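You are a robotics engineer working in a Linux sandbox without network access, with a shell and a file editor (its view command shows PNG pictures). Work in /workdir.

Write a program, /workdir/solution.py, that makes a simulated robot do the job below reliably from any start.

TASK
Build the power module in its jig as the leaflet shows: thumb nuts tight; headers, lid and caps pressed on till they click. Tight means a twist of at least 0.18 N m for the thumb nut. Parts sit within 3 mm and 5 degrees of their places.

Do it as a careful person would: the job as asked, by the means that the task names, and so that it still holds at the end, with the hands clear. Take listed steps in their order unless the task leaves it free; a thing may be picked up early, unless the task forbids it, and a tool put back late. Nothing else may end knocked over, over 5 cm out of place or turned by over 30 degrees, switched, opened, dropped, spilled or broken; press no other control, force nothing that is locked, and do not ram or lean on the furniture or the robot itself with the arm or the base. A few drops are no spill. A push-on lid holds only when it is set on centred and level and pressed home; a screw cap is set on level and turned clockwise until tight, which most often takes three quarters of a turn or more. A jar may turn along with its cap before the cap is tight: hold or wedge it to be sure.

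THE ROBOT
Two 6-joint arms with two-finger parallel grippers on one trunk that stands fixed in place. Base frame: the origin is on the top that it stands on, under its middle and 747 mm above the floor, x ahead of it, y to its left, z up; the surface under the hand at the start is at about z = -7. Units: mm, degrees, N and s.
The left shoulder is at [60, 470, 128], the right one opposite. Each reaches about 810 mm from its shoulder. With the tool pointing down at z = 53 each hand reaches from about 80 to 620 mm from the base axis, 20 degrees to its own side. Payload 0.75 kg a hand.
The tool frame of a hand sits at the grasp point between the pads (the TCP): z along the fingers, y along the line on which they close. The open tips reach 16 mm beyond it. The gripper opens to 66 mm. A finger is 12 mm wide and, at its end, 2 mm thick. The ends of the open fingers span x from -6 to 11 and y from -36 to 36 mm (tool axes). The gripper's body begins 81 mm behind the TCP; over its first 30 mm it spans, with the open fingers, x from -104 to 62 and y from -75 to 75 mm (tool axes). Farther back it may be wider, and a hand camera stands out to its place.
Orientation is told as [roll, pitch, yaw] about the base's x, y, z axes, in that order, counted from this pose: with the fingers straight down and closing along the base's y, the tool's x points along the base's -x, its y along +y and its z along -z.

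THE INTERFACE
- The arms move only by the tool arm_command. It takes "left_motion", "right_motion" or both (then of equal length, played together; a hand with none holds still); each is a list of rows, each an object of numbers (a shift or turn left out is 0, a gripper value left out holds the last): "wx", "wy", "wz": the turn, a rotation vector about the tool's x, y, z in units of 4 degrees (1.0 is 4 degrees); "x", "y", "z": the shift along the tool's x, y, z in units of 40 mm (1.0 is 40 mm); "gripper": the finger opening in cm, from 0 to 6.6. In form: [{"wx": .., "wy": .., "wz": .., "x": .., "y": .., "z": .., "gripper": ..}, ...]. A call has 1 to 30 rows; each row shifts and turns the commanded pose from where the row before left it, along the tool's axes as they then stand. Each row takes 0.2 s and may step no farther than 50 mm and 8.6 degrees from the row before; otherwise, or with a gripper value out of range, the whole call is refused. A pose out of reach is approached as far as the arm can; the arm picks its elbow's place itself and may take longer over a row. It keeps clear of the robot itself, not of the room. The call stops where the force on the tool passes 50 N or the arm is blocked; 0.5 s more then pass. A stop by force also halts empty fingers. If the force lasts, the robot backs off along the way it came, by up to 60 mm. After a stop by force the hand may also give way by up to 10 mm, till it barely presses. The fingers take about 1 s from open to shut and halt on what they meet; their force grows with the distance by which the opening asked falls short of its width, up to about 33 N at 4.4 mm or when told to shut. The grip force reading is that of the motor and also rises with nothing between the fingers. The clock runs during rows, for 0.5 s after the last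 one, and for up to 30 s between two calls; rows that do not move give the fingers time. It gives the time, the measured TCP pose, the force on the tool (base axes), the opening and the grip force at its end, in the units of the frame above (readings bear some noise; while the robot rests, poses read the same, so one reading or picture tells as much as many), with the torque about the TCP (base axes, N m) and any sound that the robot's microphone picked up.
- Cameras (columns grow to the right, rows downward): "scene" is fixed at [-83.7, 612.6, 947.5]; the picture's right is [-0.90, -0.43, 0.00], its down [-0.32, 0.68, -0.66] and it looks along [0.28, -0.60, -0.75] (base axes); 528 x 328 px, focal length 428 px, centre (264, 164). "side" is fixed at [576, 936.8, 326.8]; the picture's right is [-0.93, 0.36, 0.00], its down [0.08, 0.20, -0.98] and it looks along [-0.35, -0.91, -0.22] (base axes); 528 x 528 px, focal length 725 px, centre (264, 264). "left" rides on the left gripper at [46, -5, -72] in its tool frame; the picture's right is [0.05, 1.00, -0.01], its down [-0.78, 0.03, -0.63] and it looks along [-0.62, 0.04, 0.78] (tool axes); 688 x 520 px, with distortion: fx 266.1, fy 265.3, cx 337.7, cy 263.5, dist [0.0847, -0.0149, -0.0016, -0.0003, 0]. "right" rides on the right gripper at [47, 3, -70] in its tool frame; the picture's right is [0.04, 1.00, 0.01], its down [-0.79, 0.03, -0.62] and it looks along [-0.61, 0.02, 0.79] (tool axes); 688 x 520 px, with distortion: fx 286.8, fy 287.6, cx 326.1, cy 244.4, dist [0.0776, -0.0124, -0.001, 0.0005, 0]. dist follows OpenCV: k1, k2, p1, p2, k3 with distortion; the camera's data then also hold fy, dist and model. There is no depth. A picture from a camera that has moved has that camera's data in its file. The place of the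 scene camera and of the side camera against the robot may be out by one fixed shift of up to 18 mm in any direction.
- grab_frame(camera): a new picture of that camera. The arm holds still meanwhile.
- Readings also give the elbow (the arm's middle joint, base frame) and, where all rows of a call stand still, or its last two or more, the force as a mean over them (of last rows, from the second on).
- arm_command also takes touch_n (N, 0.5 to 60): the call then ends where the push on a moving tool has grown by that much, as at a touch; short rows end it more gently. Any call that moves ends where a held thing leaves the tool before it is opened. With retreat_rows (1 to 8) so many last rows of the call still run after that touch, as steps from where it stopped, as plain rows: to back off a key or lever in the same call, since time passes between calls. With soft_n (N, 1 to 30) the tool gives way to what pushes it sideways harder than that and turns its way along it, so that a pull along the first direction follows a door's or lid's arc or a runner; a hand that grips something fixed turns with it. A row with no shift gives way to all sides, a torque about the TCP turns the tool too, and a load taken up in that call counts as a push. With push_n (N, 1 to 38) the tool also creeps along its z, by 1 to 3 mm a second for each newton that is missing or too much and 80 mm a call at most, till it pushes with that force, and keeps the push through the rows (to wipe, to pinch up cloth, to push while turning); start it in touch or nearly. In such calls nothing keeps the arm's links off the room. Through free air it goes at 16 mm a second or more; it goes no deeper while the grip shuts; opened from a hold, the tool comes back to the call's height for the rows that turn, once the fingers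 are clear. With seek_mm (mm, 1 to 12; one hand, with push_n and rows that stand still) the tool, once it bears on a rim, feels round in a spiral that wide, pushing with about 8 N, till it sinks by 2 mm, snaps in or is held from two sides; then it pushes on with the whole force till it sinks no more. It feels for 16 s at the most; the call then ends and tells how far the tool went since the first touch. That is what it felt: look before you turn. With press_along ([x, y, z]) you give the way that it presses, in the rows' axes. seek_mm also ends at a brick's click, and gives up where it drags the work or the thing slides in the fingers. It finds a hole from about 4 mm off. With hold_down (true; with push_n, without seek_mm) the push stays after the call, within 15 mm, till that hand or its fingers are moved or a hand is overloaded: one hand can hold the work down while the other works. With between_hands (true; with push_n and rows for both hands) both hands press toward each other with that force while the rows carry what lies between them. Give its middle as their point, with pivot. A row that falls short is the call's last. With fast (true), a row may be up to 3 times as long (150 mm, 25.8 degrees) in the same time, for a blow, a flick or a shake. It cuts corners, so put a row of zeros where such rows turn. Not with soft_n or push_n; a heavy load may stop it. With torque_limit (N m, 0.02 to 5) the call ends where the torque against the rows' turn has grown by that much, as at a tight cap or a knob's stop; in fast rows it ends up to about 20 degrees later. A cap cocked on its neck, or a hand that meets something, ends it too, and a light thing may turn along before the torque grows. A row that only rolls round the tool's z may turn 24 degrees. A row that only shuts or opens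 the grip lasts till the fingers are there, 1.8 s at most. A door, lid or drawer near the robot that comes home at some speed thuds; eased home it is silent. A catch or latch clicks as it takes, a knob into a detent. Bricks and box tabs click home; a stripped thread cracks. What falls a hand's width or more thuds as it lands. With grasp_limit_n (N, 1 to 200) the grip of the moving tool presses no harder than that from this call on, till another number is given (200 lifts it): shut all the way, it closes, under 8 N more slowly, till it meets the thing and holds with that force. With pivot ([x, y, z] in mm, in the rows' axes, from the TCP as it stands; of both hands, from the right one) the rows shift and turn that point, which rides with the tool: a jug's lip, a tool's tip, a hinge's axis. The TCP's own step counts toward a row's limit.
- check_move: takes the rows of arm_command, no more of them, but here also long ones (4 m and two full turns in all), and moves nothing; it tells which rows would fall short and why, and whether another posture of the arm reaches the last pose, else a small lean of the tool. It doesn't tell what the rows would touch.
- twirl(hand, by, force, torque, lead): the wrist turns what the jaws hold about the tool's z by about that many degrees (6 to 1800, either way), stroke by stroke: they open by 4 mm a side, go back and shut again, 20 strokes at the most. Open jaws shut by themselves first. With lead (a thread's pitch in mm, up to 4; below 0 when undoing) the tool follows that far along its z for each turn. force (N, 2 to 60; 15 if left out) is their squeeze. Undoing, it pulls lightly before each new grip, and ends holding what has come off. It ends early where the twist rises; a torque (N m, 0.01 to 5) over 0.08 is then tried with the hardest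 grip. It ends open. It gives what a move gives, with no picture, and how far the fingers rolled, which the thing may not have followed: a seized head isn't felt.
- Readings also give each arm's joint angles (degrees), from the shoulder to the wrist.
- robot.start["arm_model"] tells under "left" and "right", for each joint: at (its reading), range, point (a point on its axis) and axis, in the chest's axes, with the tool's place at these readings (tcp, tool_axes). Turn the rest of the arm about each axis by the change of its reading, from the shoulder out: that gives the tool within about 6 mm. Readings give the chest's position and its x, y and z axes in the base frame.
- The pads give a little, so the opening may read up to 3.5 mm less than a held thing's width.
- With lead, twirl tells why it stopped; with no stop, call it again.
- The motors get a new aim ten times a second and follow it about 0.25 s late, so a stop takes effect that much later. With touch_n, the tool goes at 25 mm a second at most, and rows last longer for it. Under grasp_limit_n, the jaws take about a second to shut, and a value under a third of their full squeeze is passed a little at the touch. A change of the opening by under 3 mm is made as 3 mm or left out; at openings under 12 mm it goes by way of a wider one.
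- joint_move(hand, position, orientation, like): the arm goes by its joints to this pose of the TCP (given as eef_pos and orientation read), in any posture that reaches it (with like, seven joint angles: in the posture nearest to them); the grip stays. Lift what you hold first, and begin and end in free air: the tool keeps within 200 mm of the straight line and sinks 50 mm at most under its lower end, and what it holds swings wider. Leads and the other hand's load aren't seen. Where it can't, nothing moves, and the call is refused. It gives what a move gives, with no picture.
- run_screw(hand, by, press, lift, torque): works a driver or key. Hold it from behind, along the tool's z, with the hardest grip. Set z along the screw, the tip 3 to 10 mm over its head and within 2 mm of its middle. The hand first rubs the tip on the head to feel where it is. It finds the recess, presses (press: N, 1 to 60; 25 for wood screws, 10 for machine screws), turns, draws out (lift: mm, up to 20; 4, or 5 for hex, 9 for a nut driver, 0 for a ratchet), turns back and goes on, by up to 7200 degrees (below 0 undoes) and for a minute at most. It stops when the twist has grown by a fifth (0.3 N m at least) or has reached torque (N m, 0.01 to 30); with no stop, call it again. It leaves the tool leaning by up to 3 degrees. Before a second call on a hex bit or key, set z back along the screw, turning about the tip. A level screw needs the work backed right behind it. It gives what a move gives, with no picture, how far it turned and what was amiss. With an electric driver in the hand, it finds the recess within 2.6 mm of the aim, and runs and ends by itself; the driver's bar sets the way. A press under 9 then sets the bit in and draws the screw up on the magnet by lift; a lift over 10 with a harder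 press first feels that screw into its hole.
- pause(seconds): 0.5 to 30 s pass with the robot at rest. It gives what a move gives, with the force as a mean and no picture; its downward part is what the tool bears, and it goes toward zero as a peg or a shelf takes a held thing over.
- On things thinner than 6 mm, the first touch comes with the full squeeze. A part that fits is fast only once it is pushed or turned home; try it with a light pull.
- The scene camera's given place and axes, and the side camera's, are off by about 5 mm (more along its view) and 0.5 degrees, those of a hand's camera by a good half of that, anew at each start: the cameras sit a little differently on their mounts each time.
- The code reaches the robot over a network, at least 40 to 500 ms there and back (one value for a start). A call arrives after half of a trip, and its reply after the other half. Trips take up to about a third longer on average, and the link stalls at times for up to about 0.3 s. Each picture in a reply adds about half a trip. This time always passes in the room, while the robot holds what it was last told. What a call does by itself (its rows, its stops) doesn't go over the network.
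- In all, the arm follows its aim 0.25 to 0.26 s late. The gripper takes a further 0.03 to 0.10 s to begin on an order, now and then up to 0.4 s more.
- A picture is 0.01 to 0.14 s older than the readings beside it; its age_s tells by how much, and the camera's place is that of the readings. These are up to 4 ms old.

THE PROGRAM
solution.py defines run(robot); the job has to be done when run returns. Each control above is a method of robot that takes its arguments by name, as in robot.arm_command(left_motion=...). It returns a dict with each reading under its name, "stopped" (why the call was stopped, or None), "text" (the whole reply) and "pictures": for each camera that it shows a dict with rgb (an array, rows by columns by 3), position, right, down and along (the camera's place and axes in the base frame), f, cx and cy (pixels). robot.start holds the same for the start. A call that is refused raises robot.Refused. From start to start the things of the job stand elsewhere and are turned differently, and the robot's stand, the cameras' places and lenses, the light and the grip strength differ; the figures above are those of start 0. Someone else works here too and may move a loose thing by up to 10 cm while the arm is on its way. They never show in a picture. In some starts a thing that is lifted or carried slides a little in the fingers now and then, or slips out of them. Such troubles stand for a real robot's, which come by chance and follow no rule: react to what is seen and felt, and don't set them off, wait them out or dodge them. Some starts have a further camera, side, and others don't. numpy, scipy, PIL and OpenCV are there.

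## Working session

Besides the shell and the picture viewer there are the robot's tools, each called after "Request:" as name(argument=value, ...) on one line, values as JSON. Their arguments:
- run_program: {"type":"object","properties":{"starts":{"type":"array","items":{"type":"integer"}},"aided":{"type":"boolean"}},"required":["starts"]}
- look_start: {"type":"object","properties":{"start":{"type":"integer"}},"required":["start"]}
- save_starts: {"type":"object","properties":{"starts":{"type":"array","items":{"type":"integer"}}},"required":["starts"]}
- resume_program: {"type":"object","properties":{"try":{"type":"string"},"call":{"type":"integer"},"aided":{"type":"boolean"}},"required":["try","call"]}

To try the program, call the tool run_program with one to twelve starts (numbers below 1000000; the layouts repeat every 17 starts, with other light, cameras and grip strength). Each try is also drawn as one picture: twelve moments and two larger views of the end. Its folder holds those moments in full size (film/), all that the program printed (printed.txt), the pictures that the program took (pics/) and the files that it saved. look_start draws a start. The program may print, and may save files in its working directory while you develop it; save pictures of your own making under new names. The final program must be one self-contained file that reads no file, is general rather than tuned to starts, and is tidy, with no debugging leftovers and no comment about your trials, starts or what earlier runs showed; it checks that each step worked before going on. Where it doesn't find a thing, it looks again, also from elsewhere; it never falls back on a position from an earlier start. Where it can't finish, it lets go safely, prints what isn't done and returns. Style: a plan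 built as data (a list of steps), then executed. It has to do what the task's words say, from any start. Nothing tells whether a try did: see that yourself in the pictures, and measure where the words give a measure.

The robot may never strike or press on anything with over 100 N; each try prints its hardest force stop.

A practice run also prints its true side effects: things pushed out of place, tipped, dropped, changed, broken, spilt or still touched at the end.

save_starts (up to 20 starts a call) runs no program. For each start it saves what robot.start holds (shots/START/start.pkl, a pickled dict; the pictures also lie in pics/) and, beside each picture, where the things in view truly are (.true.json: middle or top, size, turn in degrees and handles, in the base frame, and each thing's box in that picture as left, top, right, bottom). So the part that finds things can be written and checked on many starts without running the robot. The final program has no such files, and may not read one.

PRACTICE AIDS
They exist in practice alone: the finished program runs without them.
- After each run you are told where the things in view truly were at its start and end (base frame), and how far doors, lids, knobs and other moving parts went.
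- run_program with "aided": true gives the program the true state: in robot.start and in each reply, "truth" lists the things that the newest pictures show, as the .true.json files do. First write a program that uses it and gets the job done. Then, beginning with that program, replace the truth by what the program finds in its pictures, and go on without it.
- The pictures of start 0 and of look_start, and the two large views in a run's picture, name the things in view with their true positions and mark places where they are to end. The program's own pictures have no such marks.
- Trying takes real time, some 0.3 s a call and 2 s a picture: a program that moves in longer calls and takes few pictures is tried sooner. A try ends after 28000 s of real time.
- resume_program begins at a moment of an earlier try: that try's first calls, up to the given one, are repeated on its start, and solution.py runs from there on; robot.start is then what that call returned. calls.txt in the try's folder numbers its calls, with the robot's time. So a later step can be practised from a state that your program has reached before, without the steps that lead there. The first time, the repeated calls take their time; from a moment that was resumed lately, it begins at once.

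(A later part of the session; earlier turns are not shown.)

```bash
cd /workdir && cat src/40* src/50* src/60*
```

```text
# ---------------------------------------------------------------- the arms

UPPER_ARM, FOREARM, HAND = np.array([59.55, 0, 300]), 300., 199.75
LIMITS = np.array([[-120, -95, 24, -160, 14, -170], [120, 66, 165, 160, 121, 170]]) * DEG
COMPLIANCE = np.array([1, .25, .3, .45, .35, 3]) * DEG / 1000      # radians for each N mm at a joint
SAG = np.array([0, .16, .25, .35, .27, 0]) * DEG / 1000            # the same for the arm's own weight
DEAD_BAND = np.array([.27, .12, .5, .15, .15, .38]) * DEG          # how far friction lets a joint trail
DEAD_BAND_PER_LOAD = np.array([0, .085, 0, 0, 0, 0]) * DEG / 1000
STILL = {'x': 0.}


class Trouble(Exception):
    """Something didn't go as planned; the step may be tried anew."""


class GiveUp(Exception):
    """The job can't be finished."""


def links(joints):
    """The six joints' frames and then the tool's, from the shoulder; joints may be a stack."""
    frames, frame = [], np.eye(4)
    for axis, angle, link in zip('zyyzyz', np.moveaxis(joints, -1, 0),
                                 (0 * Z, UPPER_ARM, FOREARM * Z, 0 * Z, HAND * Z, 0 * Z)):
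        frames.append(frame @ spin(axis, angle))
        frame = frames[-1] @ shift(link)
    return frames + [frame]


def joints_for(tool):
    """The joint angles for a tool pose, or a stack of them, from the shoulder; nan if out of reach."""
    x, y, z = np.moveaxis(tool[..., :3, 3] - HAND * tool[..., :3, 2], -1, 0)
    upper, crank = np.linalg.norm(UPPER_ARM), np.arctan2(UPPER_ARM[0], UPPER_ARM[2])
    cosine = (x * x + y * y + z * z - upper ** 2 - FOREARM ** 2) / (2 * upper * FOREARM)
    bend = np.arccos(np.where(abs(cosine) <= 1, cosine, np.nan))
    waist = np.arctan2(y, x)
    lean = np.arctan2(np.hypot(x, y), z) - np.arctan2(FOREARM * np.sin(bend), upper + FOREARM * cosine)
    wrist = spin('y', -lean - bend) @ spin('z', -waist) @ tool
    return np.stack([waist, lean - crank, bend + crank, np.arctan2(wrist[..., 1, 2], wrist[..., 0, 2]),
                     np.arccos(np.clip(wrist[..., 2, 2], -1, 1)), np.arctan2(wrist[..., 2, 1], -wrist[..., 2, 0])], -1)


def joint_axes(frames):
    return np.array([frame[:3, k] for frame, k in zip(frames, (2, 1, 1, 2, 1, 2))])


def torques(frames, point, force):
    """What a force at a point of the hand asks of each joint."""
    levers = point - np.array([frame[:3, 3] for frame in frames[:6]])
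    return (np.cross(levers, force) * joint_axes(frames)).sum(1)


def weight_torques(frames, payload):
    shoulder, elbow, wrist, tool = [frames[k][:3, 3] for k in (1, 2, 4, 6)]
    weights = [(1, 7.8, .32 * shoulder + .68 * elbow), (2, 7.2, .37 * elbow + .63 * wrist),
               (4, 9.4, .51 * wrist + .49 * tool), (4, payload, tool)]
    return sum(torques(frames, point, -weight * Z) * (np.arange(6) <= last) for last, weight, point in weights)


def spare_travel(joints):
    """The least distance of any joint from its limits, in degrees; negative beyond them."""
    return np.nan_to_num(np.minimum(joints - LIMITS[0], LIMITS[1] - joints).min(-1) / DEG, nan=-99)


class Arm:
    """One arm: its readings, its calibration, and motion that allows for sag and friction."""

    clicks = 0      # how many it has heard

    def __init__(self, robot, side):
        self.robot, self.side = robot, side
        self.sign = 1 if side == 'left' else -1
        self.shoulder = shift(np.add(robot.start['chest position'], [60, 470 * self.sign, 0]))
        self.errors = np.zeros(18)          # twist of the base, offsets of the joints, twist of the camera
        self.calibrated = False
        self.grey = (120, 120, 105)         # how the camera shows the trays
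        self.payload = 0.
        self.trail = np.zeros((3, 6))       # what each joint has lately trailed beyond the model, by direction
        self.note(robot.start)
        self.aim = self.reading
        self.mounts = []
        self.photograph()

    def note(self, reply):
        roll, pitch, yaw = np.array(reply[self.side + '_orientation']) * DEG
        self.reading = shift(reply[self.side + '_eef_pos']) @ spin('z', yaw) @ spin('y', pitch) @ spin('x', roll) @ DOWN
        self.joints = self.joints_read_at(self.reading)
        self.opening = reply[self.side + '_grip_width']
        self.reply = reply

    def photograph(self):
        raw = self.robot.grab_frame(camera=self.side)['pictures'][self.side]
        if not self.calibrated:
            self.mounts.append(untwist(inv(self.reading) @ camera_pose(raw)))
            self.mount = twist(np.mean(self.mounts, 0))
        return Picture(raw, self)

    @property
    def base(self):
        return self.shoulder @ twist(self.errors[:6])

    @property
    def eye(self):
        """The camera's true pose in tool axes."""
        return self.mount @ twist(self.errors[12:])

    @property
    def tool(self):
        return self.tool_at(self.joints)

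    def joints_read_at(self, reading):
        return joints_for(inv(self.shoulder) @ reading)

    def frames_at(self, joints):
        return [self.base @ frame for frame in links(joints + self.errors[6:12])]

    def tool_at(self, joints):
        return self.base @ links(joints + self.errors[6:12])[-1]

    def solve(self, tool):
        """The joint readings at which the tool truly has this pose."""
        return joints_for(inv(self.base) @ tool) - self.errors[6:12]

    def aim_for(self, joints, way=0):
        """The joint angles to ask for, past these by what the joints will sag and trail when they come this way."""
        load = weight_torques(links(joints), self.payload)
        return joints - SAG * load + way * (DEAD_BAND + DEAD_BAND_PER_LOAD * abs(load)) + self.trail[way, range(6)]

    def call(self, control, **arguments):
        """Works one of the robot's controls; a stop raises Trouble."""
        self.note(getattr(self.robot, control)(**arguments))
        self.clicks += bool(re.search(r'heard:.*(snap|click)', self.reply['text']))
        if self.reply['stopped']:
            self.aim = self.shoulder @ links(self.aim_for(self.joints))[-1]
            raise Trouble(f'the {self.side} arm stopped: {self.reply["stopped"]}')

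    def command(self, rows, **options):
        for first in range(0, len(rows), 30):
            self.call('arm_command', **{self.side + '_motion': rows[first:first + 30]}, **options)

    def send(self, aims, rest=1):
        """Asks for these joint angles one after the other, then rests for so many rows."""
        rows = []
        if np.isnan(aims).any():
            raise Trouble(f'a pose is out of the {self.side} arm\'s reach')
        for aim in self.shoulder @ links(np.array(aims))[-1]:
            step = untwist(inv(self.aim) @ aim)
            count = int(max(np.linalg.norm(step[:3]) / 49, np.linalg.norm(step[3:]) / (8.5 * DEG))) + 1
            for k in range(count):
                row = untwist(inv(twist(step * k / count)) @ twist(step * (k + 1) / count))
                rows.append(dict(zip(('x', 'y', 'z', 'wx', 'wy', 'wz'), map(float, row / np.repeat([40, 4 * DEG], 3)))))
            self.aim = aim
        self.command(rows + [STILL] * rest)

    def follow(self, path, rest=1):
        """Moves through these joint angles."""
        aims, reached, way = [], self.joints, np.zeros(6, int)
        for joints in path:
            moving = abs(joints - reached) > np.array([.03, .05, .08, .1, .12, .15]) * DEG
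            way = np.where(moving, np.where(joints > reached, 1, -1), way)
            reached = np.where(moving, joints, reached)
            aims.append(self.aim_for(joints, way))
        self.send(aims, rest)

    def line(self, *tools, step=10., rest=1):
        """Moves the tool in straight lines through these true poses, by so many mm a row."""
        path, here = [], self.tool
        for tool in tools:
            move = untwist(inv(here) @ tool)
            count = int(max(np.linalg.norm(move[:3]) / step, np.linalg.norm(move[3:]) / (5 * DEG))) + 1
            path += [here @ twist(move * (k + 1) / count) for k in range(count)]
            here = tool
        self.follow(self.solve(np.array(path)), rest)

    def jump(self, aim):
        """Asks for joint angles near by as one joint move, which is truer than rows and ends any drift between them."""
        if np.isnan(aim).any():
            raise Trouble(f'a pose is out of the {self.side} arm\'s reach')
        pose = self.shoulder @ links(aim)[-1]
        turn = pose @ DOWN
        angles = np.arctan2(turn[2, 1], turn[2, 2]), -np.arcsin(turn[2, 0]), np.arctan2(turn[1, 0], turn[0, 0])
        as_read = np.insert(aim * np.where([1, 0, 0, 1, 0, 1], -self.sign, 1), 2, 0)
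        try:
            self.call('joint_move', hand=self.side, position=pose[:3, 3].tolist(),
                      orientation=np.degrees(angles).tolist(), like=np.degrees(as_read).tolist())
            self.aim = pose
        except self.robot.Refused:
            self.send([aim])

    def relax(self):
        """Stays in place and stops pushing."""
        self.jump(self.aim_for(self.joints))

    def come_down(self, tool, point, tolerance, tries=4):
        """Lowers the tool onto a pose in free air, anew if need be, until a point of it lands within tolerance.

        Every joint comes from the same side each time, so that its friction is alike and can be learnt.
        """
        goal = self.solve(tool)
        back = self.solve(shift(9 * Z) @ tool) - goal
        way = np.where(back * [0, 1, 1, 1, 1, 0] < 0, 1, -1)
        back = -way * np.maximum(abs(back), np.array([.3, .3, .5, .4, .4, .6]) * DEG)
        for attempt in range(tries):
            self.jump(self.aim_for(goal + back, np.where(goal + back > self.joints, 1, -1)))
            self.jump(self.aim_for(goal, way))
            miss = apply(self.tool, point) - apply(tool, point)
            print('    down', robot_n(), miss, (self.joints - goal) / DEG)  #D
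            if attempt and miss[2] > 2:
                break
            self.trail[way, range(6)] += (.5 if attempt else .7) * np.clip(goal - self.joints, -.4 * DEG, .4 * DEG)
            self.trail = np.clip(self.trail, -.6 * DEG, .6 * DEG)
            if np.linalg.norm(miss * [1, 1, .6]) < tolerance * (1 + attempt / 6):
                break

    def nudge(self, offset, force=0.):
        """Shifts the aim by an offset, and beyond that by what it takes to press down this much harder."""
        frames = self.frames_at(self.joints)
        change = self.solve(shift(offset) @ frames[6]) - self.joints
        self.jump(self.joints_read_at(self.aim) + change + COMPLIANCE * torques(frames, apply(frames[6], TIP), -force * Z))

    def roll(self, angle):
        """Turns the hand clockwise about its own axis by so many degrees."""
        count = int(np.ceil(abs(angle) / 23))
        self.aim = self.aim @ spin('z', angle * DEG)
        self.command([{'wz': angle / count / 4}] * count)

    @property
    def twist_felt(self):
        """The torque against a clockwise turn of the hand, in N m."""
        return -self.reading[:3, 2] @ self.reply[self.side + '_moment']

    @property
    def force_felt(self):
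        return np.linalg.norm(self.reply[self.side + '_wrist_force'])

    def wiggle(self, angle):
        """Rocks the wrist by so many degrees to all sides, so that a held part slips off the ledge that it bears on."""
        aim, star = self.joints_read_at(self.aim), np.repeat(3 * around(7), 2)
        self.send([*(aim + angle * DEG * np.c_[0 * star, 0 * star, 0 * star, np.cos(star), np.sin(star), np.sin(2 * star)]), aim])

    def grip(self, opening, **options):
        self.command([{'gripper': float(np.clip(opening, 0, 66)) / 10}], **options)
# ---------------------------------------------------------------- models, at nominal size

BOTH, THREE = (-1, 1), (-1, 0, 1)
BED = 24.5          # height of the jig's block over the bench
TRUNK_FRONT = 27
STUD_X, PITCH = 72, 34.5
LID_LABEL = (0, -11, 15.4)
TOP_VIEW = (100, 45, 2.5)   # where the leaflet shows the module from above


def corner_screws(diameter, x, y, z):
    return [Solid(Disc(diameter, a * x, b * y), 0, z, 'top') for a in BOTH for b in BOTH]


def stud_holes(z):
    return [Mark(Disc(7.15, k * STUD_X), z) for k in BOTH]


# name: solids, flat marks, spacing of the edge points
MODELS = {
    'jig': ([Solid(box(219, 98), 0, 10, ''), Solid(box(166.4, 34.3), 10, BED, 'top')]
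            + [Solid(Disc(6, k * STUD_X), BED, BED + 18.5, 'side') for k in BOTH] + corner_screws(8.5, 100, 40, 11.35),
            [Mark(box(70.2, 13.2, 0, -40), 10.1), Mark(np.array([[-75.3, -33.8], [-65, -47.2], [-54.7, -33.8]]), 10.1)], 3),
    'left tray': ([Solid(box(208, 267.8), 0, 5.3, 'top')]
                  + [Solid(box(7, 241, k * 36, 4.4), 5.3, 12.8, 'top foot') for k in BOTH]
                  + corner_screws(5.3, 98.2, 128.3, 7.1), [], 6),
    'right tray': ([Solid(box(208, 247.4), 0, 5.6, 'top')]
                   + [Solid(box(27.9, 17.9, k * 60.1, 29.9), 5.6, 11.5, 'top') for k in THREE]
                   + [Solid(Disc(5, k * 35, 90), 5.6, 13.6, '') for k in BOTH] + corner_screws(5.6, 98.2, 118.05, 7.5),
                   [Mark(box(59.8, 10.5, 0, -117.8), 5.6)], 4),
    'leaflet': ([Solid(box(420, 297, 0, 148.5), -200, 0, 'top')], [], 6),
    'room for the leaflet': ([Solid(box(560, 315, 0, 150), -200, 0)], [], 30),
    'wall': ([Solid(box(1800, 100, 0, 460), 0, 900)], [], 100),
    'trunk': ([Solid(Disc(112), -20, 45), Solid(box(80, 80), 45, 105), Solid(box(150, 64, TRUNK_FRONT - 75), 105, 700)], [], 30),
    'arm base': ([Solid(box(260, 210, -28), -150, -104), Solid(Disc(140), -104, 35)], [], 30),
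    'plate': ([Solid(box(164, 53.8), 0, 4, 'top side')], stud_holes(4), 4),
    'housing': ([Solid(box(106, 54), 0, 16, 'top side'), Solid(box(164, 40), 0, 6, 'top side')],
                stud_holes(6) + [Mark(box(32.2, 36.2, k * PITCH, 6.5), 16) for k in THREE]
                + [Mark(box(19, 9, k * PITCH, -20.4), 16) for k in THREE], 4),
    'nut': ([Solid(Disc(14.9), 0, 22.5, 'side foot'), Solid(Disc(26.9), 23.3, 34), Solid(Disc(24), 22.5, 35.1, 'top foot')],
            [Mark(Disc(6.3), 0, -1), Mark(Disc(6.3), 35.1)], 2),
    'substrate': ([Solid(box(30.9, 34.9), 0, 2.2, 'outline'), Solid(Disc(11.8, 0, 8), 2, 34, 'side foot'),
                   Solid(Disc(9, 0, 8), 34, 36.7, 'top')], [Mark(box(9, 9, k * 7, -6), 2.4) for k in BOTH], 2),
    'header': ([Solid(box(18.1, 7.9), 1.6, 26.1), Solid(box(16.6, 6), 0, 1.6, 'foot')], [], 1.5),
    'lid': ([Solid(box(111.8, 41.3), 8, 15, 'top side'), Solid(box(100, 33), 0, 8, '')],
            [Mark(Disc(14.8, k * PITCH, 8.2), 15) for k in THREE] + [Mark(box(70.1, 13.1, 0, -11), 15.4)], 3),
    'cap': ([Solid(Disc(18.9), 0, 12.9), Solid(Disc(16.1), 12.9, 14.5, 'top')], [Mark(Disc(12.5), 0, -1)], 2),
}


def model(name, scale=1.):
    return Shape(*MODELS[name], scale)


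# A kind of part: its model, its colour and range of hues, how many there are, how often it matches
# itself in a turn about its upright, and the ways in which it can rest on the bench.
Kind = namedtuple('Kind', 'model colour hues count symmetry rests')
UPRIGHT, LYING, ON_EDGE, ON_HEAD = np.eye(4), spin('x', 90 * DEG), spin('y', -90 * DEG), spin('x', np.pi)
TIPPED = [spin('x', 120 * DEG), spin('x', -97 * DEG), spin('y', 107 * DEG), spin('y', -107 * DEG)]
ANY_HUE = (-60, 300)
KINDS = {
    'plate': Kind('plate', 'warm', (0, 50), 1, 2, [UPRIGHT]),
    'housing': Kind('housing', 'white', ANY_HUE, 1, 1, [UPRIGHT]),
    'nut': Kind('nut', 'warm', (24, 64), 2, 12, [ON_EDGE, UPRIGHT, ON_HEAD]),
    'substrate': Kind('substrate', 'warm', (-10, 52), 3, 1, [UPRIGHT] + TIPPED),
    'blue header': Kind('header', 'blue', ANY_HUE, 1, 2, [LYING, UPRIGHT, ON_EDGE]),
    'green header': Kind('header', 'green', ANY_HUE, 1, 2, [LYING, UPRIGHT, ON_EDGE]),
    'yellow header': Kind('header', 'warm', (32, 75), 1, 2, [LYING, UPRIGHT, ON_EDGE]),
    'lid': Kind('lid', 'white', ANY_HUE, 1, 1, [UPRIGHT]),
    'cap': Kind('cap', 'warm', (-40, 26), 3, 12, [UPRIGHT, ON_EDGE, ON_HEAD]),
}


@dataclass(eq=False)
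class Part(Thing):
    score: float = 0.           # how well it fitted the pictures
    seated: bool = False
    ends_known: bool = False    # true once it is sure which end is its top
    failures: int = 0           # how often it could not be brought to its seat

    @property
    def kind(self):
        return KINDS[self.name]

    @property
    def flip(self):
        """The move, in its own axes, that changes its ends."""
        return shift(self.shape.high * Z) @ ON_HEAD
# ---------------------------------------------------------------- the bench, and moving about on it

class Bench:
    """What is known of the things on the bench, and both arms' ways between them."""

    PARKED = np.array([0, -14, 100, 0, 90, 0]) * DEG

    def __init__(self, robot):
        self.arms = [Arm(robot, side) for side in ('left', 'right')]
        self.top, self.scale = -5., .96
        self.fixtures = {arm.side + ' arm': Thing('arm base', model('arm base'), arm.shoulder @ spin('z', -arm.sign * 90 * DEG))
                         for arm in self.arms}
        self.fixtures['trunk'] = Thing('trunk', model('trunk'), np.eye(4))
        self.shapes, self.parts, self.lost = {}, [], []
        self.busy = self.arms[0]    # the arm that has worked last; the other one is parked
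        self.held = None            # the grasp, while a hand holds a part
        self.unknown_height = 55.   # how high things may stand that haven't been seen yet

    def missing(self, score=0.):
        """The kinds of which not every part is known with at least this score."""
        return [name for name, kind in KINDS.items()
                if sum(part.name == name and part.score >= score for part in self.parts) < kind.count]

    def add(self, part):
        """Takes in a part that was found; of two in one place, or one too many, the worst fit goes."""
        self.parts.append(part)
        for rivals, room in ((lambda other: np.linalg.norm(other.middle - part.middle) < 10, 1),
                             (lambda other: other.name == part.name, part.kind.count)):
            for other in sorted(filter(rivals, self.parts), key=lambda other: -other.score - other.seated)[room:]:
                self.parts.remove(other)

    def lose(self, part):
        """Forgets a part that isn't where it was thought to be."""
        self.parts.remove(part)
        self.lost.append(part)

    def loose(self, name):
        return [part for part in self.parts if part.name == name and not part.seated]

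    def neighbours(self, part, reach=90):
        return [other for other in self.parts
                if other is not part and other.shape.distance(apply(inv(other.place), part.middle[None]))[0] < reach]

    def distance(self, points, ignore=()):
        """How far each point is from the nearest thing, up to 60 mm."""
        flat = points.reshape(-1, 3)
        nearest = np.minimum(flat[:, 2] - self.top - self.unknown_height, 80)
        for thing in [*self.fixtures.values(), *self.parts]:
            if thing not in ignore and not (self.held and thing is self.held.part):
                skin = apply(thing.place, thing.shape.skin)
                near = np.flatnonzero(flat[:, 2] < skin[:, 2].max() + 60)
                near = near[((flat[near] > skin.min(0) - 70) & (flat[near] < skin.max(0) + 70)).all(1)]
                nearest[near] = np.minimum(nearest[near], thing.shape.distance(apply(inv(thing.place), flat[near])))
        return nearest.reshape(points.shape[:-1])

    def floor(self, point, reach):
        """The height of what is fixed in place under a point, or within reach of it."""
        x, y, z = grid(np.linspace(-reach, reach, 11), np.linspace(-reach, reach, 3), np.arange(1, 60))
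        column = np.c_[x + point[0], y + point[1], z + self.top]
        firm = [self.fixtures[name] for name in LANDMARKS] + [part for part in self.parts if part.seated]
        inside = np.any([thing.shape.distance(apply(inv(thing.place), column)) < 0 for thing in firm], 0)
        return column[inside, 2].max(initial=self.top)

    def clearance(self, arm, joints):
        """For each of a stack of postures, the least gap that the arm and its load leave to anything."""
        balls = hand_balls(arm.opening)
        balls = balls[(balls[:, 3] > 4) | np.isin(balls[:, 2], (15.7, -13, -50))]
        if self.held:
            skin = apply(self.held.hold, self.held.part.shape.skin)
            balls = np.vstack([balls, at_height(skin[::1 + len(skin) // 60], 0)])
        frames = arm.frames_at(np.nan_to_num(joints))
        forearm = apply(frames[2], np.outer([120, 180, 240], Z))
        return np.minimum((self.distance(apply(frames[6], balls[:, :3])) - balls[:, 3]).min(-1),
                          self.distance(forearm).min(-1) - 36)

    def route(self, arm, start, goal):
        """Joint angles along a way to the goal that bends upward and inward round what is in between."""
        if spare_travel(goal) < -5:
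            raise Trouble(f'a pose is out of the {arm.side} arm\'s reach')
        count = int((abs(goal - start) / DEG / [4, 4, 5, 12, 10, 15]).max()) + 2
        direct = np.linspace(start, goal, count)
        rise, pull = grid([0, -50, -25, 12, 25, 45, 70, 100, 140, 190], [0, 35, 80, 140])
        wrists = links(direct)[4][:, None, :3, 3]
        wrists = wrists + rise[:, None] * Z - pull[:, None] * unit(wrists * [1, 1, 0])
        options = np.repeat(direct[:, None], len(rise), 1)
        options[..., :3] = joints_for(shift(wrists + HAND * Z))[..., :3]
        gaps = self.clearance(arm, options)
        gaps[spare_travel(options) < min(0, spare_travel(direct).min()) - .1] = -99
        from_start, to_goal = np.arange(count), np.arange(count)[::-1]
        wanted = np.minimum(28, np.minimum(gaps[0, 0] + 14 * from_start, gaps[-1, 0] + 14 * to_goal))
        wanted = np.maximum(wanted, 16 if count > 2 else 0)
        cost = 30 * np.maximum(wanted[:, None] - gaps, 0) ** 2 + (12 if self.held else 2) * rise + pull
        jump = (rise[:, None] - rise) ** 2 + (pull[:, None] - pull) ** 2
        total, came_from = jump[0] + cost[0], []
        for row in cost[1:]:
            came_from.append((total[:, None] + jump).argmin(0))
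            total = (total[:, None] + jump).min(0) + row
        chosen = [(total + jump[0]).argmin()]
        for earlier in came_from[::-1]:
            chosen.insert(0, earlier[chosen[0]])
        if (gaps[range(count), chosen] < np.minimum(np.minimum(wanted - 12, 6), gaps[0, 0] - 1 + 5 * from_start)).any():
            raise Trouble(f'the {arm.side} arm has no free way')
        return np.vstack([start, options[range(count), chosen], goal])

    def travel(self, arm, goal):
        """Takes the arm to these joint angles; the other arm first makes room."""
        if goal is not self.PARKED:
            self.park(*[other for other in self.arms if other is not arm])
            self.busy = arm
        try:
            knots = self.route(arm, arm.joints, goal)
        except Trouble:
            knots = np.vstack([self.route(arm, arm.joints, self.PARKED), self.route(arm, self.PARKED, goal)])
        tools = arm.tool_at(knots)
        steps = np.array([untwist(step) for step in inv(tools[:-1]) @ tools[1:]])
        rows = np.maximum(np.linalg.norm(steps[:, :3], axis=1) / (32 if self.held else 40),
                          np.linalg.norm(steps[:, 3:], axis=1) / (7.6 * DEG))
        along = np.r_[0, np.cumsum(rows + 1e-6)]
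        ease = min(.4, along[-1] / 2)
        times = np.r_[np.linspace(ease, along[-1] - ease, int(np.ceil(along[-1] - 2 * ease)) + 1), along[-1]]
        arm.follow(np.array([np.interp(times, along, joint) for joint in knots.T]).T)

    def park(self, *arms):
        for arm in arms:
            if abs(arm.joints - self.PARKED).max() > 5 * DEG:
                self.travel(arm, self.PARKED)

    def viewpoints(self, arm, target, distances, slants, bearings, gap=18):
        """Postures from which the hand camera has the target in the free part of its picture."""
        distance, slant, bearing, roll = grid(distances, slants, bearings, around(12))
        gaze = (shift(target) @ spin('z', bearing) @ spin('y', slant * DEG) @ shift(np.outer(distance, Z))
                @ DOWN @ spin('z', roll))
        joints = arm.solve(gaze @ spin('y', 20 * DEG) @ shift(-arm.eye[:3, 3]))
        joints = joints[spare_travel(joints) > 2]
        return joints[self.clearance(arm, joints) > gap] if len(joints) else joints
```

```bash
cd /workdir && cat src/70* src/75* src/78*
```

```text
# ---------------------------------------------------------------- calibration against the jig and the trays

LANDMARKS = {'jig': (0, 0, 0), 'left tray': (-270, 55, 0), 'right tray': (270, 45, 0)}    # as screwed down, from the jig
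Sighting = namedtuple('Sighting', 'picture name pose scale information')


class Calibration:
    """Finds the arms' errors, the jig's place and the size of things together."""

    ARM_SPREAD = np.r_[[2] * 3, np.array([.5, .5, .5, 1.5, 1, 1, 3, 3, 3.5]) * DEG, [4] * 3, [.3 * DEG] * 3]
    READING_NOISE = np.diag(np.repeat([.2, .04 * DEG], 3) ** 2)

    def __init__(self, bench, jig):
        self.bench, self.pictures, self.sightings = bench, [], []
        self.spread = np.r_[self.ARM_SPREAD, self.ARM_SPREAD, 60, 60, 8, .2, .04]
        self.expected = np.r_[np.zeros(36), jig[:2, 3], bench.top, np.arctan2(jig[1, 0], jig[0, 0]), bench.scale]
        self.values, self.covariance = self.expected.copy(), np.diag(self.spread ** 2)
        self.publish()

    def columns(self, arm):
        return np.r_[18 * self.bench.arms.index(arm) + np.arange(18), 36:41]

    def landmark(self, name):
        place = shift(self.values[36:39]) @ spin('z', self.values[39]) @ shift(LANDMARKS[name])
        return place, 1. if name == 'left tray' else self.values[40]

    def publish(self):
        self.bench.top, self.bench.scale = self.values[[38, 40]]
        for name in LANDMARKS:
            place, scale = self.landmark(name)
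            self.bench.fixtures[name] = Thing(name, model(name, scale), place)

    def slopes(self, arm, joints, name):
        """How a landmark's pose in the camera changes with each unknown that bears on it."""
        frames, (place, scale) = arm.frames_at(joints), self.landmark(name)
        to_camera, axes = inv(frames[6] @ arm.eye), joint_axes(frames)
        turns = np.c_[np.cross([frame[:3, 3] for frame in frames[:6]], axes), axes].T
        in_base = np.c_[-adjoint(arm.base), -turns, -adjoint(inv(to_camera)),
                        np.eye(6)[:, :3], adjoint(self.landmark('jig')[0])[:, 5]]
        nearer = -(to_camera @ place)[:3, 3] / scale * (name != 'left tray')
        return np.c_[adjoint(to_camera) @ in_base, np.r_[nearer, 0, 0, 0]]

    def doubt(self, picture, name):
        """By how many pixels a landmark may lie from where it is expected in a picture."""
        columns = self.columns(picture.arm)
        middle = apply(inv(picture.camera), self.bench.fixtures[name].middle)
        slopes = (adjoint(shift(-middle)) @ self.slopes(picture.arm, picture.joints, name))[:3]
        return np.sqrt(np.trace(slopes @ self.covariance[np.ix_(columns, columns)] @ slopes.T)) * 300 / np.linalg.norm(middle)

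    def sight(self, picture, name):
        """Measures a landmark in a picture, if that shows it clearly; while much is in doubt, only the jig is trusted."""
        thing, camera = self.bench.fixtures[name], picture.camera
        doubt = self.doubt(picture, name)
        radii, slide = ((8, 6, 5, 4, 3, 2), int(min(48, 2.5 * doubt))) if doubt > 1.6 else ((4, 3, 2), 0)
        found = fit(thing.shape, thing.place, [View(picture, camera)], np.repeat([1, .4], 3) * np.clip(doubt, 2, 15),
                    radii, slide=slide)
        if name == 'jig' and found.score < .88 and (found.count or slide):
            found = max([found, *jig_fits(self.bench, picture)], key=lambda found: found.score)
        needed = np.interp(doubt, (2, 6), (.7, .82) if name == 'jig' else (.45, 1))
        if found.score < needed or found.count < .4 * len(thing.shape.edges):
            return False
        carry = adjoint(shift(-apply(found.place, thing.shape.middle)) @ camera)
        information = carry.T @ found.information @ carry / (1 if name == 'jig' else 6)
        information = information @ np.linalg.inv(np.eye(6) + self.READING_NOISE @ information)
        self.sightings.append(Sighting(picture, name, inv(camera) @ found.place, self.landmark(name)[1], information))
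        return True

    def solve(self, rounds=4):
        """Fits all unknowns to the sightings; gives how badly each sighting fits."""
        for count in range(rounds):
            normal, pull, misfits = np.diag(self.spread ** -2), (self.expected - self.values) / self.spread ** 2, []
            for picture, name, pose, assumed_scale, information in self.sightings:
                place, scale = self.landmark(name)
                predicted = inv(picture.camera) @ place
                predicted[:3, 3] *= assumed_scale / scale
                error = untwist(pose @ inv(predicted))
                misfits.append(error @ information @ error)
                slopes, columns = self.slopes(picture.arm, picture.joints, name), self.columns(picture.arm)
                weighted = slopes.T @ information / (1 + misfits[-1] / 25 * (count > 1))
                normal[np.ix_(columns, columns)] += weighted @ slopes
                pull[columns] += weighted @ error
            self.covariance = np.linalg.inv(normal)
            self.values = self.values + self.covariance @ pull
            for index, arm in enumerate(self.bench.arms):
                arm.errors = self.values[18 * index:][:18]
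        self.publish()
        return np.array(misfits)

    def add(self, picture):
        self.pictures.append(picture)
        if [name for name in LANDMARKS if self.sight(picture, name)]:
            self.solve()

    def most_telling(self, arm, name, postures):
        """The posture whose view of the landmark would teach the most for the way there."""
        columns = self.columns(arm)
        covariance, noise = self.covariance[np.ix_(columns, columns)], 3 * self.READING_NOISE
        postures = postures[np.random.default_rng(len(self.pictures)).permutation(len(postures))[:120]]
        gains = [np.linalg.slogdet(noise + slopes @ covariance @ slopes.T)[1]
                 for slopes in (self.slopes(arm, joints, name) for joints in postures)]
        return postures[np.argmax(gains - .6 * abs(postures - arm.joints).max(1))]

    def take_views(self, arm, names):
        for name in names:
            target = self.bench.fixtures[name].middle
            postures = self.bench.viewpoints(arm, target, (190, 250) if name == 'jig' else (230, 280), (0, 22, 42), around(8))
            if len(postures):
                self.bench.travel(arm, self.most_telling(arm, name, postures))
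                self.add(arm.photograph())

    def finish(self):
        """Measures all pictures anew, now that it is known where to look in them."""
        for _ in range(3):
            self.sightings = []
            for picture, name in itertools.product(self.pictures, LANDMARKS):
                self.sight(picture, name)
            misfits = self.solve(5)
        print('cal', self.values[36:], [(s.picture.arm.side[0] + s.name[0], round(v)) for s, v in zip(self.sightings, misfits) if v > 25], len(misfits))  #D
        floors = np.hstack([sheet(self.bench.fixtures[name].place @ shift(5.5 * Z), 180, 220, 12) for name in list(LANDMARKS)[1:]])
        for arm in self.bench.arms:
            if sum(sighting.picture.arm is arm and misfit < 25 for sighting, misfit in zip(self.sightings, misfits)) < 8:
                raise Trouble(f'the {arm.side} arm could not be calibrated')
            arm.calibrated = True
            arm.grey = np.nanmedian([picture.colours_at(floors) for picture in self.pictures if picture.arm is arm], (0, 1, 2))
        for picture in self.pictures:
            picture.blind, picture.masks = picture.finger_mask(1), {}
# ---------------------------------------------------------------- finding the parts

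Spot = namedtuple('Spot', 'picture colour pixel at radius area hue rank')
WEAK_FIT, GOOD_FIT, SURE_FIT = .45, .52, .65


def hidden_by(things, points, eye, grow=0.):
    return np.any([np.zeros(len(points), bool)] + [thing.hides(points, eye, grow) for thing in things], 0)


def spots(bench, picture, colour):
    """The patches of a colour that lie on the bench; those seen best have the lowest rank."""
    eye, tall = picture.camera[:3, 3], [thing for name, thing in bench.fixtures.items() if name not in LANDMARKS]
    _, labels, stats, middles = cv2.connectedComponentsWithStats(picture.mask(colour))
    for k in np.flatnonzero(stats[1:, 4] > 40) + 1:
        at, beside, below = picture.on_level(middles[k] + [[0, 0], [1, 0], [0, 1]], bench.top + 10)
        area = stats[k, 4] * abs(np.cross(beside - at, below - at) @ unit(eye - at))
        slant, distance = angle_between(eye - at, Z), np.linalg.norm(eye - at)
        on_bench = -120 < at[0] < 700 and abs(at[1]) < 640 and not hidden_by(tall, at[None], eye)[0]
        if on_bench and area > 60 and slant < 62 * DEG and distance < 480:
            patch = np.uint8(labels == k)
            cut = (cv2.dilate(patch, None) & picture.blind).any()
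            hue = hue_of(np.array(cv2.mean(picture.rgb, patch)[:3]) / picture.arm.grey)
            yield Spot(picture, colour, middles[k], at, stats[k, 2:4].max() / 2, area, hue, distance * (1 + slant ** 2 + 2 * cut))


def colour_match(view, part, others):
    """How much more the part's colour shows within its outline than just round it, from -1 to 1."""
    size, eye = np.linalg.norm(part.shape.high - part.shape.low) + 10, view.camera[:3, 3]
    facing = shift(part.middle) @ turn_onto(Z, eye - part.middle)
    points = sheet(facing, size, size, size / 28).reshape(-1, 3)
    pixels = view.picture.project(apply(inv(view.camera), points))
    points = points + size * unit(points - eye)
    free = ~view.picture.is_blind(pixels) & ~hidden_by(others, points, eye, 1)
    column, row = np.rint(pixels[free]).astype(int).T
    coloured = view.picture.mask(part.kind.colour)[row, column]
    core, body, halo = [part.hides(points[free], eye, grow) for grow in (-.5, 1.5, 5)]
    return coloured[core].sum() / (core.sum() + 1) - coloured[halo & ~body].sum() / ((halo & ~body).sum() + 1)


def views_of(bench, part, pictures, most=4):
    """The few pictures that show a part best, from directions that differ."""
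    middle, skin, ranks, chosen = part.middle, apply(part.place, part.shape.skin), {}, []
    for picture in pictures:
        eye, local = picture.camera[:3, 3], apply(inv(picture.camera), skin)
        unseen = (picture.is_blind(picture.project(local)) | (local[:, 2] < 20)).mean()
        slant, distance = angle_between(eye - middle, Z), np.linalg.norm(eye - middle)
        if unseen < .5 and distance < 480 and slant < 70 * DEG and not hidden_by(bench.fixtures.values(), middle[None] + 4 * Z, eye)[0]:
            ranks[picture] = distance * (1 + slant ** 2 / 3 + 3 * unseen), eye - middle
    while ranks and len(chosen) < most:
        best = min(ranks, key=lambda picture: ranks[picture][0])
        chosen.append(View(best, best.camera, .4))
        ranks = {picture: entry for picture, entry in ranks.items() if angle_between(entry[1], ranks[best][1]) > 12 * DEG}
    return chosen


def measure(bench, part, views, spread=(5, 5, 5, 10, 10, 12), radii=(5, 4, 3, 2, 2), slide=0):
    """Fits a loose part to the views, and rates the fit by edges and colour together."""
    others = bench.neighbours(part)
    found = fit(part.shape, part.place, views, spread, radii, others, slide)
    if part.kind.colour == 'white' or found.score < .4:
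        return found._replace(score=found.score ** 1.5)
    match = np.median([colour_match(view, Part(part.name, part.shape, found.place), others) for view in views])
    return found._replace(score=found.score * np.clip(.4 + .7 * match, 0, 1))


def resting_places(bench, name, spot):
    """The places where a part of this kind could rest so as to look like the spot."""
    kind, shape = KINDS[name], bench.shapes[name]
    coloured = np.multiply(LID_LABEL, bench.scale) if name == 'lid' else shape.middle
    under, beside = bench.floor(spot.at, 0), bench.floor(spot.at, shape.high[0] / 2)
    for rest, floor in itertools.product(kind.rests, {under, beside, min(under, bench.top + 5)}):
        count = 24 if shape.high[0] < 30 else 72
        turns = spin('z', around(count)[:count // kind.symmetry if abs(rest[2, 2]) > .99 else count])
        height = -apply(rest, shape.skin - coloured)[:, 2].min()
        yield shift(spot.picture.on_level(spot.pixel, floor + height)[0]) @ turns @ rest @ shift(-coloured)


def identify(bench, spot, names, pictures):
    """The parts that might explain a spot, each fitted to the pictures."""
    view = View(spot.picture, spot.picture.camera)
    for name in names:
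        kind, shape = KINDS[name], bench.shapes[name]
        share = spot.area / np.sort(shape.high - shape.low)[1:].prod()
        least, most = (.07, .9) if kind.colour == 'white' else (.2, 2.6)
        if kind.colour == spot.colour and kind.hues[0] <= spot.hue <= kind.hues[1] and least < share < most:
            edge_field = spot.picture.edge_field(spot.pixel[None], 40 + 3 * spot.radius, 1 + spot.radius / 50)
            guesses = np.vstack(list(resting_places(bench, name, spot)))
            places = sweep(shape, guesses, view, edge_field, int(3 + spot.radius / 3), 3)
            for place in places + [place @ spin('z', np.pi) for place in places if name == 'housing']:
                first = fit(shape, place, [view], (5, 5, 1.5, 5, 5, 10), (5, 4, 3))
                part = Part(name, shape, first.place)
                views = views_of(bench, part, pictures) if first.score > .4 else []
                if len(views) > 1:
                    part.place, part.score = measure(bench, part, views, slide=7)[:2]
                    yield part


def discover(bench, pictures):
    """Adds to the bench the missing parts that these pictures show."""
    colours, tried = {KINDS[name].colour for name in bench.missing()}, []
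    seen = [spot for picture in pictures for colour in colours for spot in spots(bench, picture, colour)]
    for spot in sorted(seen, key=lambda spot: spot.rank):
        alike = [part for part in bench.parts if part.kind.colour == spot.colour and part.score >= SURE_FIT and not part.seated]
        if hidden_by(alike, spot.picture.on_level(spot.pixel, bench.top), spot.picture.camera[:3, 3], 2)[0] \
                or sum(old.colour == spot.colour and np.linalg.norm(old.at - spot.at) < 20 for old in tried) > 2:
            continue
        tried.append(spot)
        part = max(identify(bench, spot, bench.missing(SURE_FIT), pictures), key=lambda part: part.score, default=None)
        if part and part.score > .35: print('  spot', spot.colour, spot.at, part.name, round(part.score, 2))  #D
        if part and part.score > WEAK_FIT:
            bench.add(part)
# ---------------------------------------------------------------- the first look round

LEAFLET_TILT = shift(5 * Z) @ spin('x', 60.6 * DEG)
SURVEY = ((70, 130), (260, 60), (430, 60), (500, 330), (380, 430), (270, 300), (100, 290))   # on the arm's own side
JIG_MARKS = (('white', (0, -40, 10), 300, 1500), ('white', (0, 0, BED), 3000, 8000), ('warm', (-65, -38.3, 10), 60, 300))   # with areas
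HEADER_TINTS = {'blue header': (-1, 0, 1), 'green header': (-.6, 1.2, -.6), 'yellow header': (.8, .3, -1.1)}


def look_down(bench, arm, target, distance=290, slants=(0, 15, 30, 45)):
    """Takes a picture of a place from as nearly above it as the arm can; None if it can't."""
    postures = bench.viewpoints(arm, target, [distance], slants, around(8))
    if len(postures):
        eyes = (arm.tool_at(postures) @ arm.eye)[:, :3, 3]
        bench.travel(arm, postures[np.argmin(2 * angle_between(eyes - target, Z) + abs(postures - arm.joints).max(1))])
        return arm.photograph()


def jig_fits(bench, picture):
    """The jig fitted round each patch that may be its label, its block or its triangle."""
    shape, view = model('jig', bench.scale), View(picture, picture.camera)
    edge_field = picture.edge_field(np.zeros((1, 2)), 999, 1.5)
    for colour, point, least, most in JIG_MARKS:
        for spot in spots(bench, picture, colour):
            if least < spot.area < most:
                at = picture.on_level(spot.pixel, bench.top + point[2])[0]
                guesses = shift(at) @ spin('z', np.arange(-170, -9, 4) * DEG) @ shift(np.multiply(point, -bench.scale))
                for guess in sweep(shape, guesses, view, edge_field, 6, 2):
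                    found = fit(shape, guess, [view], (15, 15, 15, 4, 4, 6), (7, 5, 4, 3, 2, 2))
                    if found.count > 130:
                        yield found


def find_jig(bench):
    """Looks for the jig ahead of the robot; the longer that takes, the more of it may be covered."""
    targets = (190, 50), (130, 20), (250, 130), (250, -40), (150, 150), (150, -100)
    for looks, (distance, arm, (x, y)) in enumerate(itertools.product((290, 340), bench.arms, targets)):
        picture = look_down(bench, arm, np.array([x, y, bench.top]), distance)
        best = max(jig_fits(bench, picture) if picture else (), key=lambda found: found.score, default=None)
        print('jig?', best and (round(best.score, 2), best.count))  #D
        if best and best.score > max(.7, .92 - .015 * looks):
            return best.place, picture
    raise Trouble('the jig was not found')


def find_leaflet(bench, pictures):
    shape = model('leaflet')
    x, y = grid(np.arange(-80, 81, 20), np.arange(170, 291, 15))
    guesses = bench.fixtures['jig'].place @ shift(np.c_[x, y, 0 * x]) @ LEAFLET_TILT
    views = sorted((View(picture, picture.camera, .5) for picture in pictures),
                   key=lambda view: -len(visible_edges(view, shape, guesses[len(guesses) // 2])[0]))[:10]
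    starts = [start for view in views[:3]
              for start in sweep(shape, guesses, view, view.picture.edge_field(np.zeros((1, 2)), 999, 2.5), 16, 2)]
    found = max((fit(shape, start, views, (20, 20, 2, 1, 1, 4), (12, 9, 7, 5, 3, 2)) for start in starts),
                key=lambda found: found.score, default=None)
    print('leaflet', found and (found.score, found.count))  #D
    if found and found.score > .7:
        bench.fixtures['leaflet'] = Thing('leaflet', shape, found.place)
        return found.place


def headers_shown(picture, leaflet):
    """The headers from left to right, as printed under the row of three red caps; None if unclear."""
    print_ = picture.colours_at(sheet(leaflet @ shift(TOP_VIEW), 130, 80, .5)) / np.float32(picture.arm.grey)
    tint = cv2.blur(np.nan_to_num(print_ / (print_.sum(2, keepdims=True) + .3)), (15, 7))
    pitch, drop = 47, 48
    redness = tint[..., 0] - 2 * tint[..., 1]
    row_of_three = np.min([redness[:-drop, k * pitch:][:, :len(redness[0]) - 2 * pitch] for k in range(3)], 0)
    row, column = np.unravel_index(cv2.GaussianBlur(row_of_three, (0, 0), 5).argmax(), row_of_three.shape)
    tints = tint[row + drop, column + pitch * np.arange(3)] @ np.transpose(list(HEADER_TINTS.values()))
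    print('caps', row, column, row_of_three[row, column], tints.ravel())  #D
    if row_of_three[row, column] > .1 and sorted(tints.argmax(1)) == [0, 1, 2] and tints.max(1).min() > .08:
        return [list(HEADER_TINTS)[k] for k in tints.argmax(1)]


def read_leaflet(bench, pictures):
    """Finds the leaflet, and reads from it which header goes where."""
    leaflet = find_leaflet(bench, pictures)
    for distance, arm in itertools.product((230, 290, 190), bench.arms[::-1]):
        guess = bench.fixtures['jig'].place @ shift(220 * Y) @ LEAFLET_TILT if leaflet is None else leaflet
        target = apply(guess, TOP_VIEW)
        postures = bench.viewpoints(arm, target, [distance], (25, 40, 55), around(24))
        if len(postures):
            tools = arm.tool_at(postures)
            askew = angle_between((tools @ arm.eye)[:, :3, 3] - target, guess[:3, 2])
            bench.travel(arm, postures[np.argmin(2 * askew + abs(tools[:, :3, 0] @ guess[:3, 0]) + abs(postures - arm.joints).max(1) / 5)])
            pictures.append(arm.photograph())
            leaflet = find_leaflet(bench, pictures) if leaflet is None else leaflet
            headers = None if leaflet is None else headers_shown(pictures[-1], leaflet)
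            if headers:
                return headers
    raise Trouble('the leaflet could not be read')


def look_round(bench):
    """Calibrates both arms while they look over the whole bench; gives the pictures."""
    for arm in bench.arms:
        arm.relax()
    room = model('room for the leaflet')
    bench.fixtures['leaflet'] = Thing('leaflet', room, shift(370 * X) @ spin('z', -90 * DEG) @ LEAFLET_TILT)
    jig, picture = find_jig(bench)
    calibration = Calibration(bench, jig)
    calibration.add(picture)
    bench.fixtures['leaflet'].place = bench.fixtures['jig'].place @ shift(165 * Y) @ LEAFLET_TILT
    bench.fixtures['wall'] = Thing('wall', model('wall'), bench.fixtures['jig'].place)
    for arm in bench.arms:
        calibration.take_views(arm, ['jig'] * 5 + [arm.side + ' tray'] * 3 + ['jig'] * 3)
        for x, y in SURVEY:
            picture = look_down(bench, arm, np.array([x, y * arm.sign, bench.top]))
            if picture:
                calibration.add(picture)
    calibration.finish()
    bench.shapes = {name: model(kind.model, bench.scale) for name, kind in KINDS.items()}
    return calibration.pictures
```

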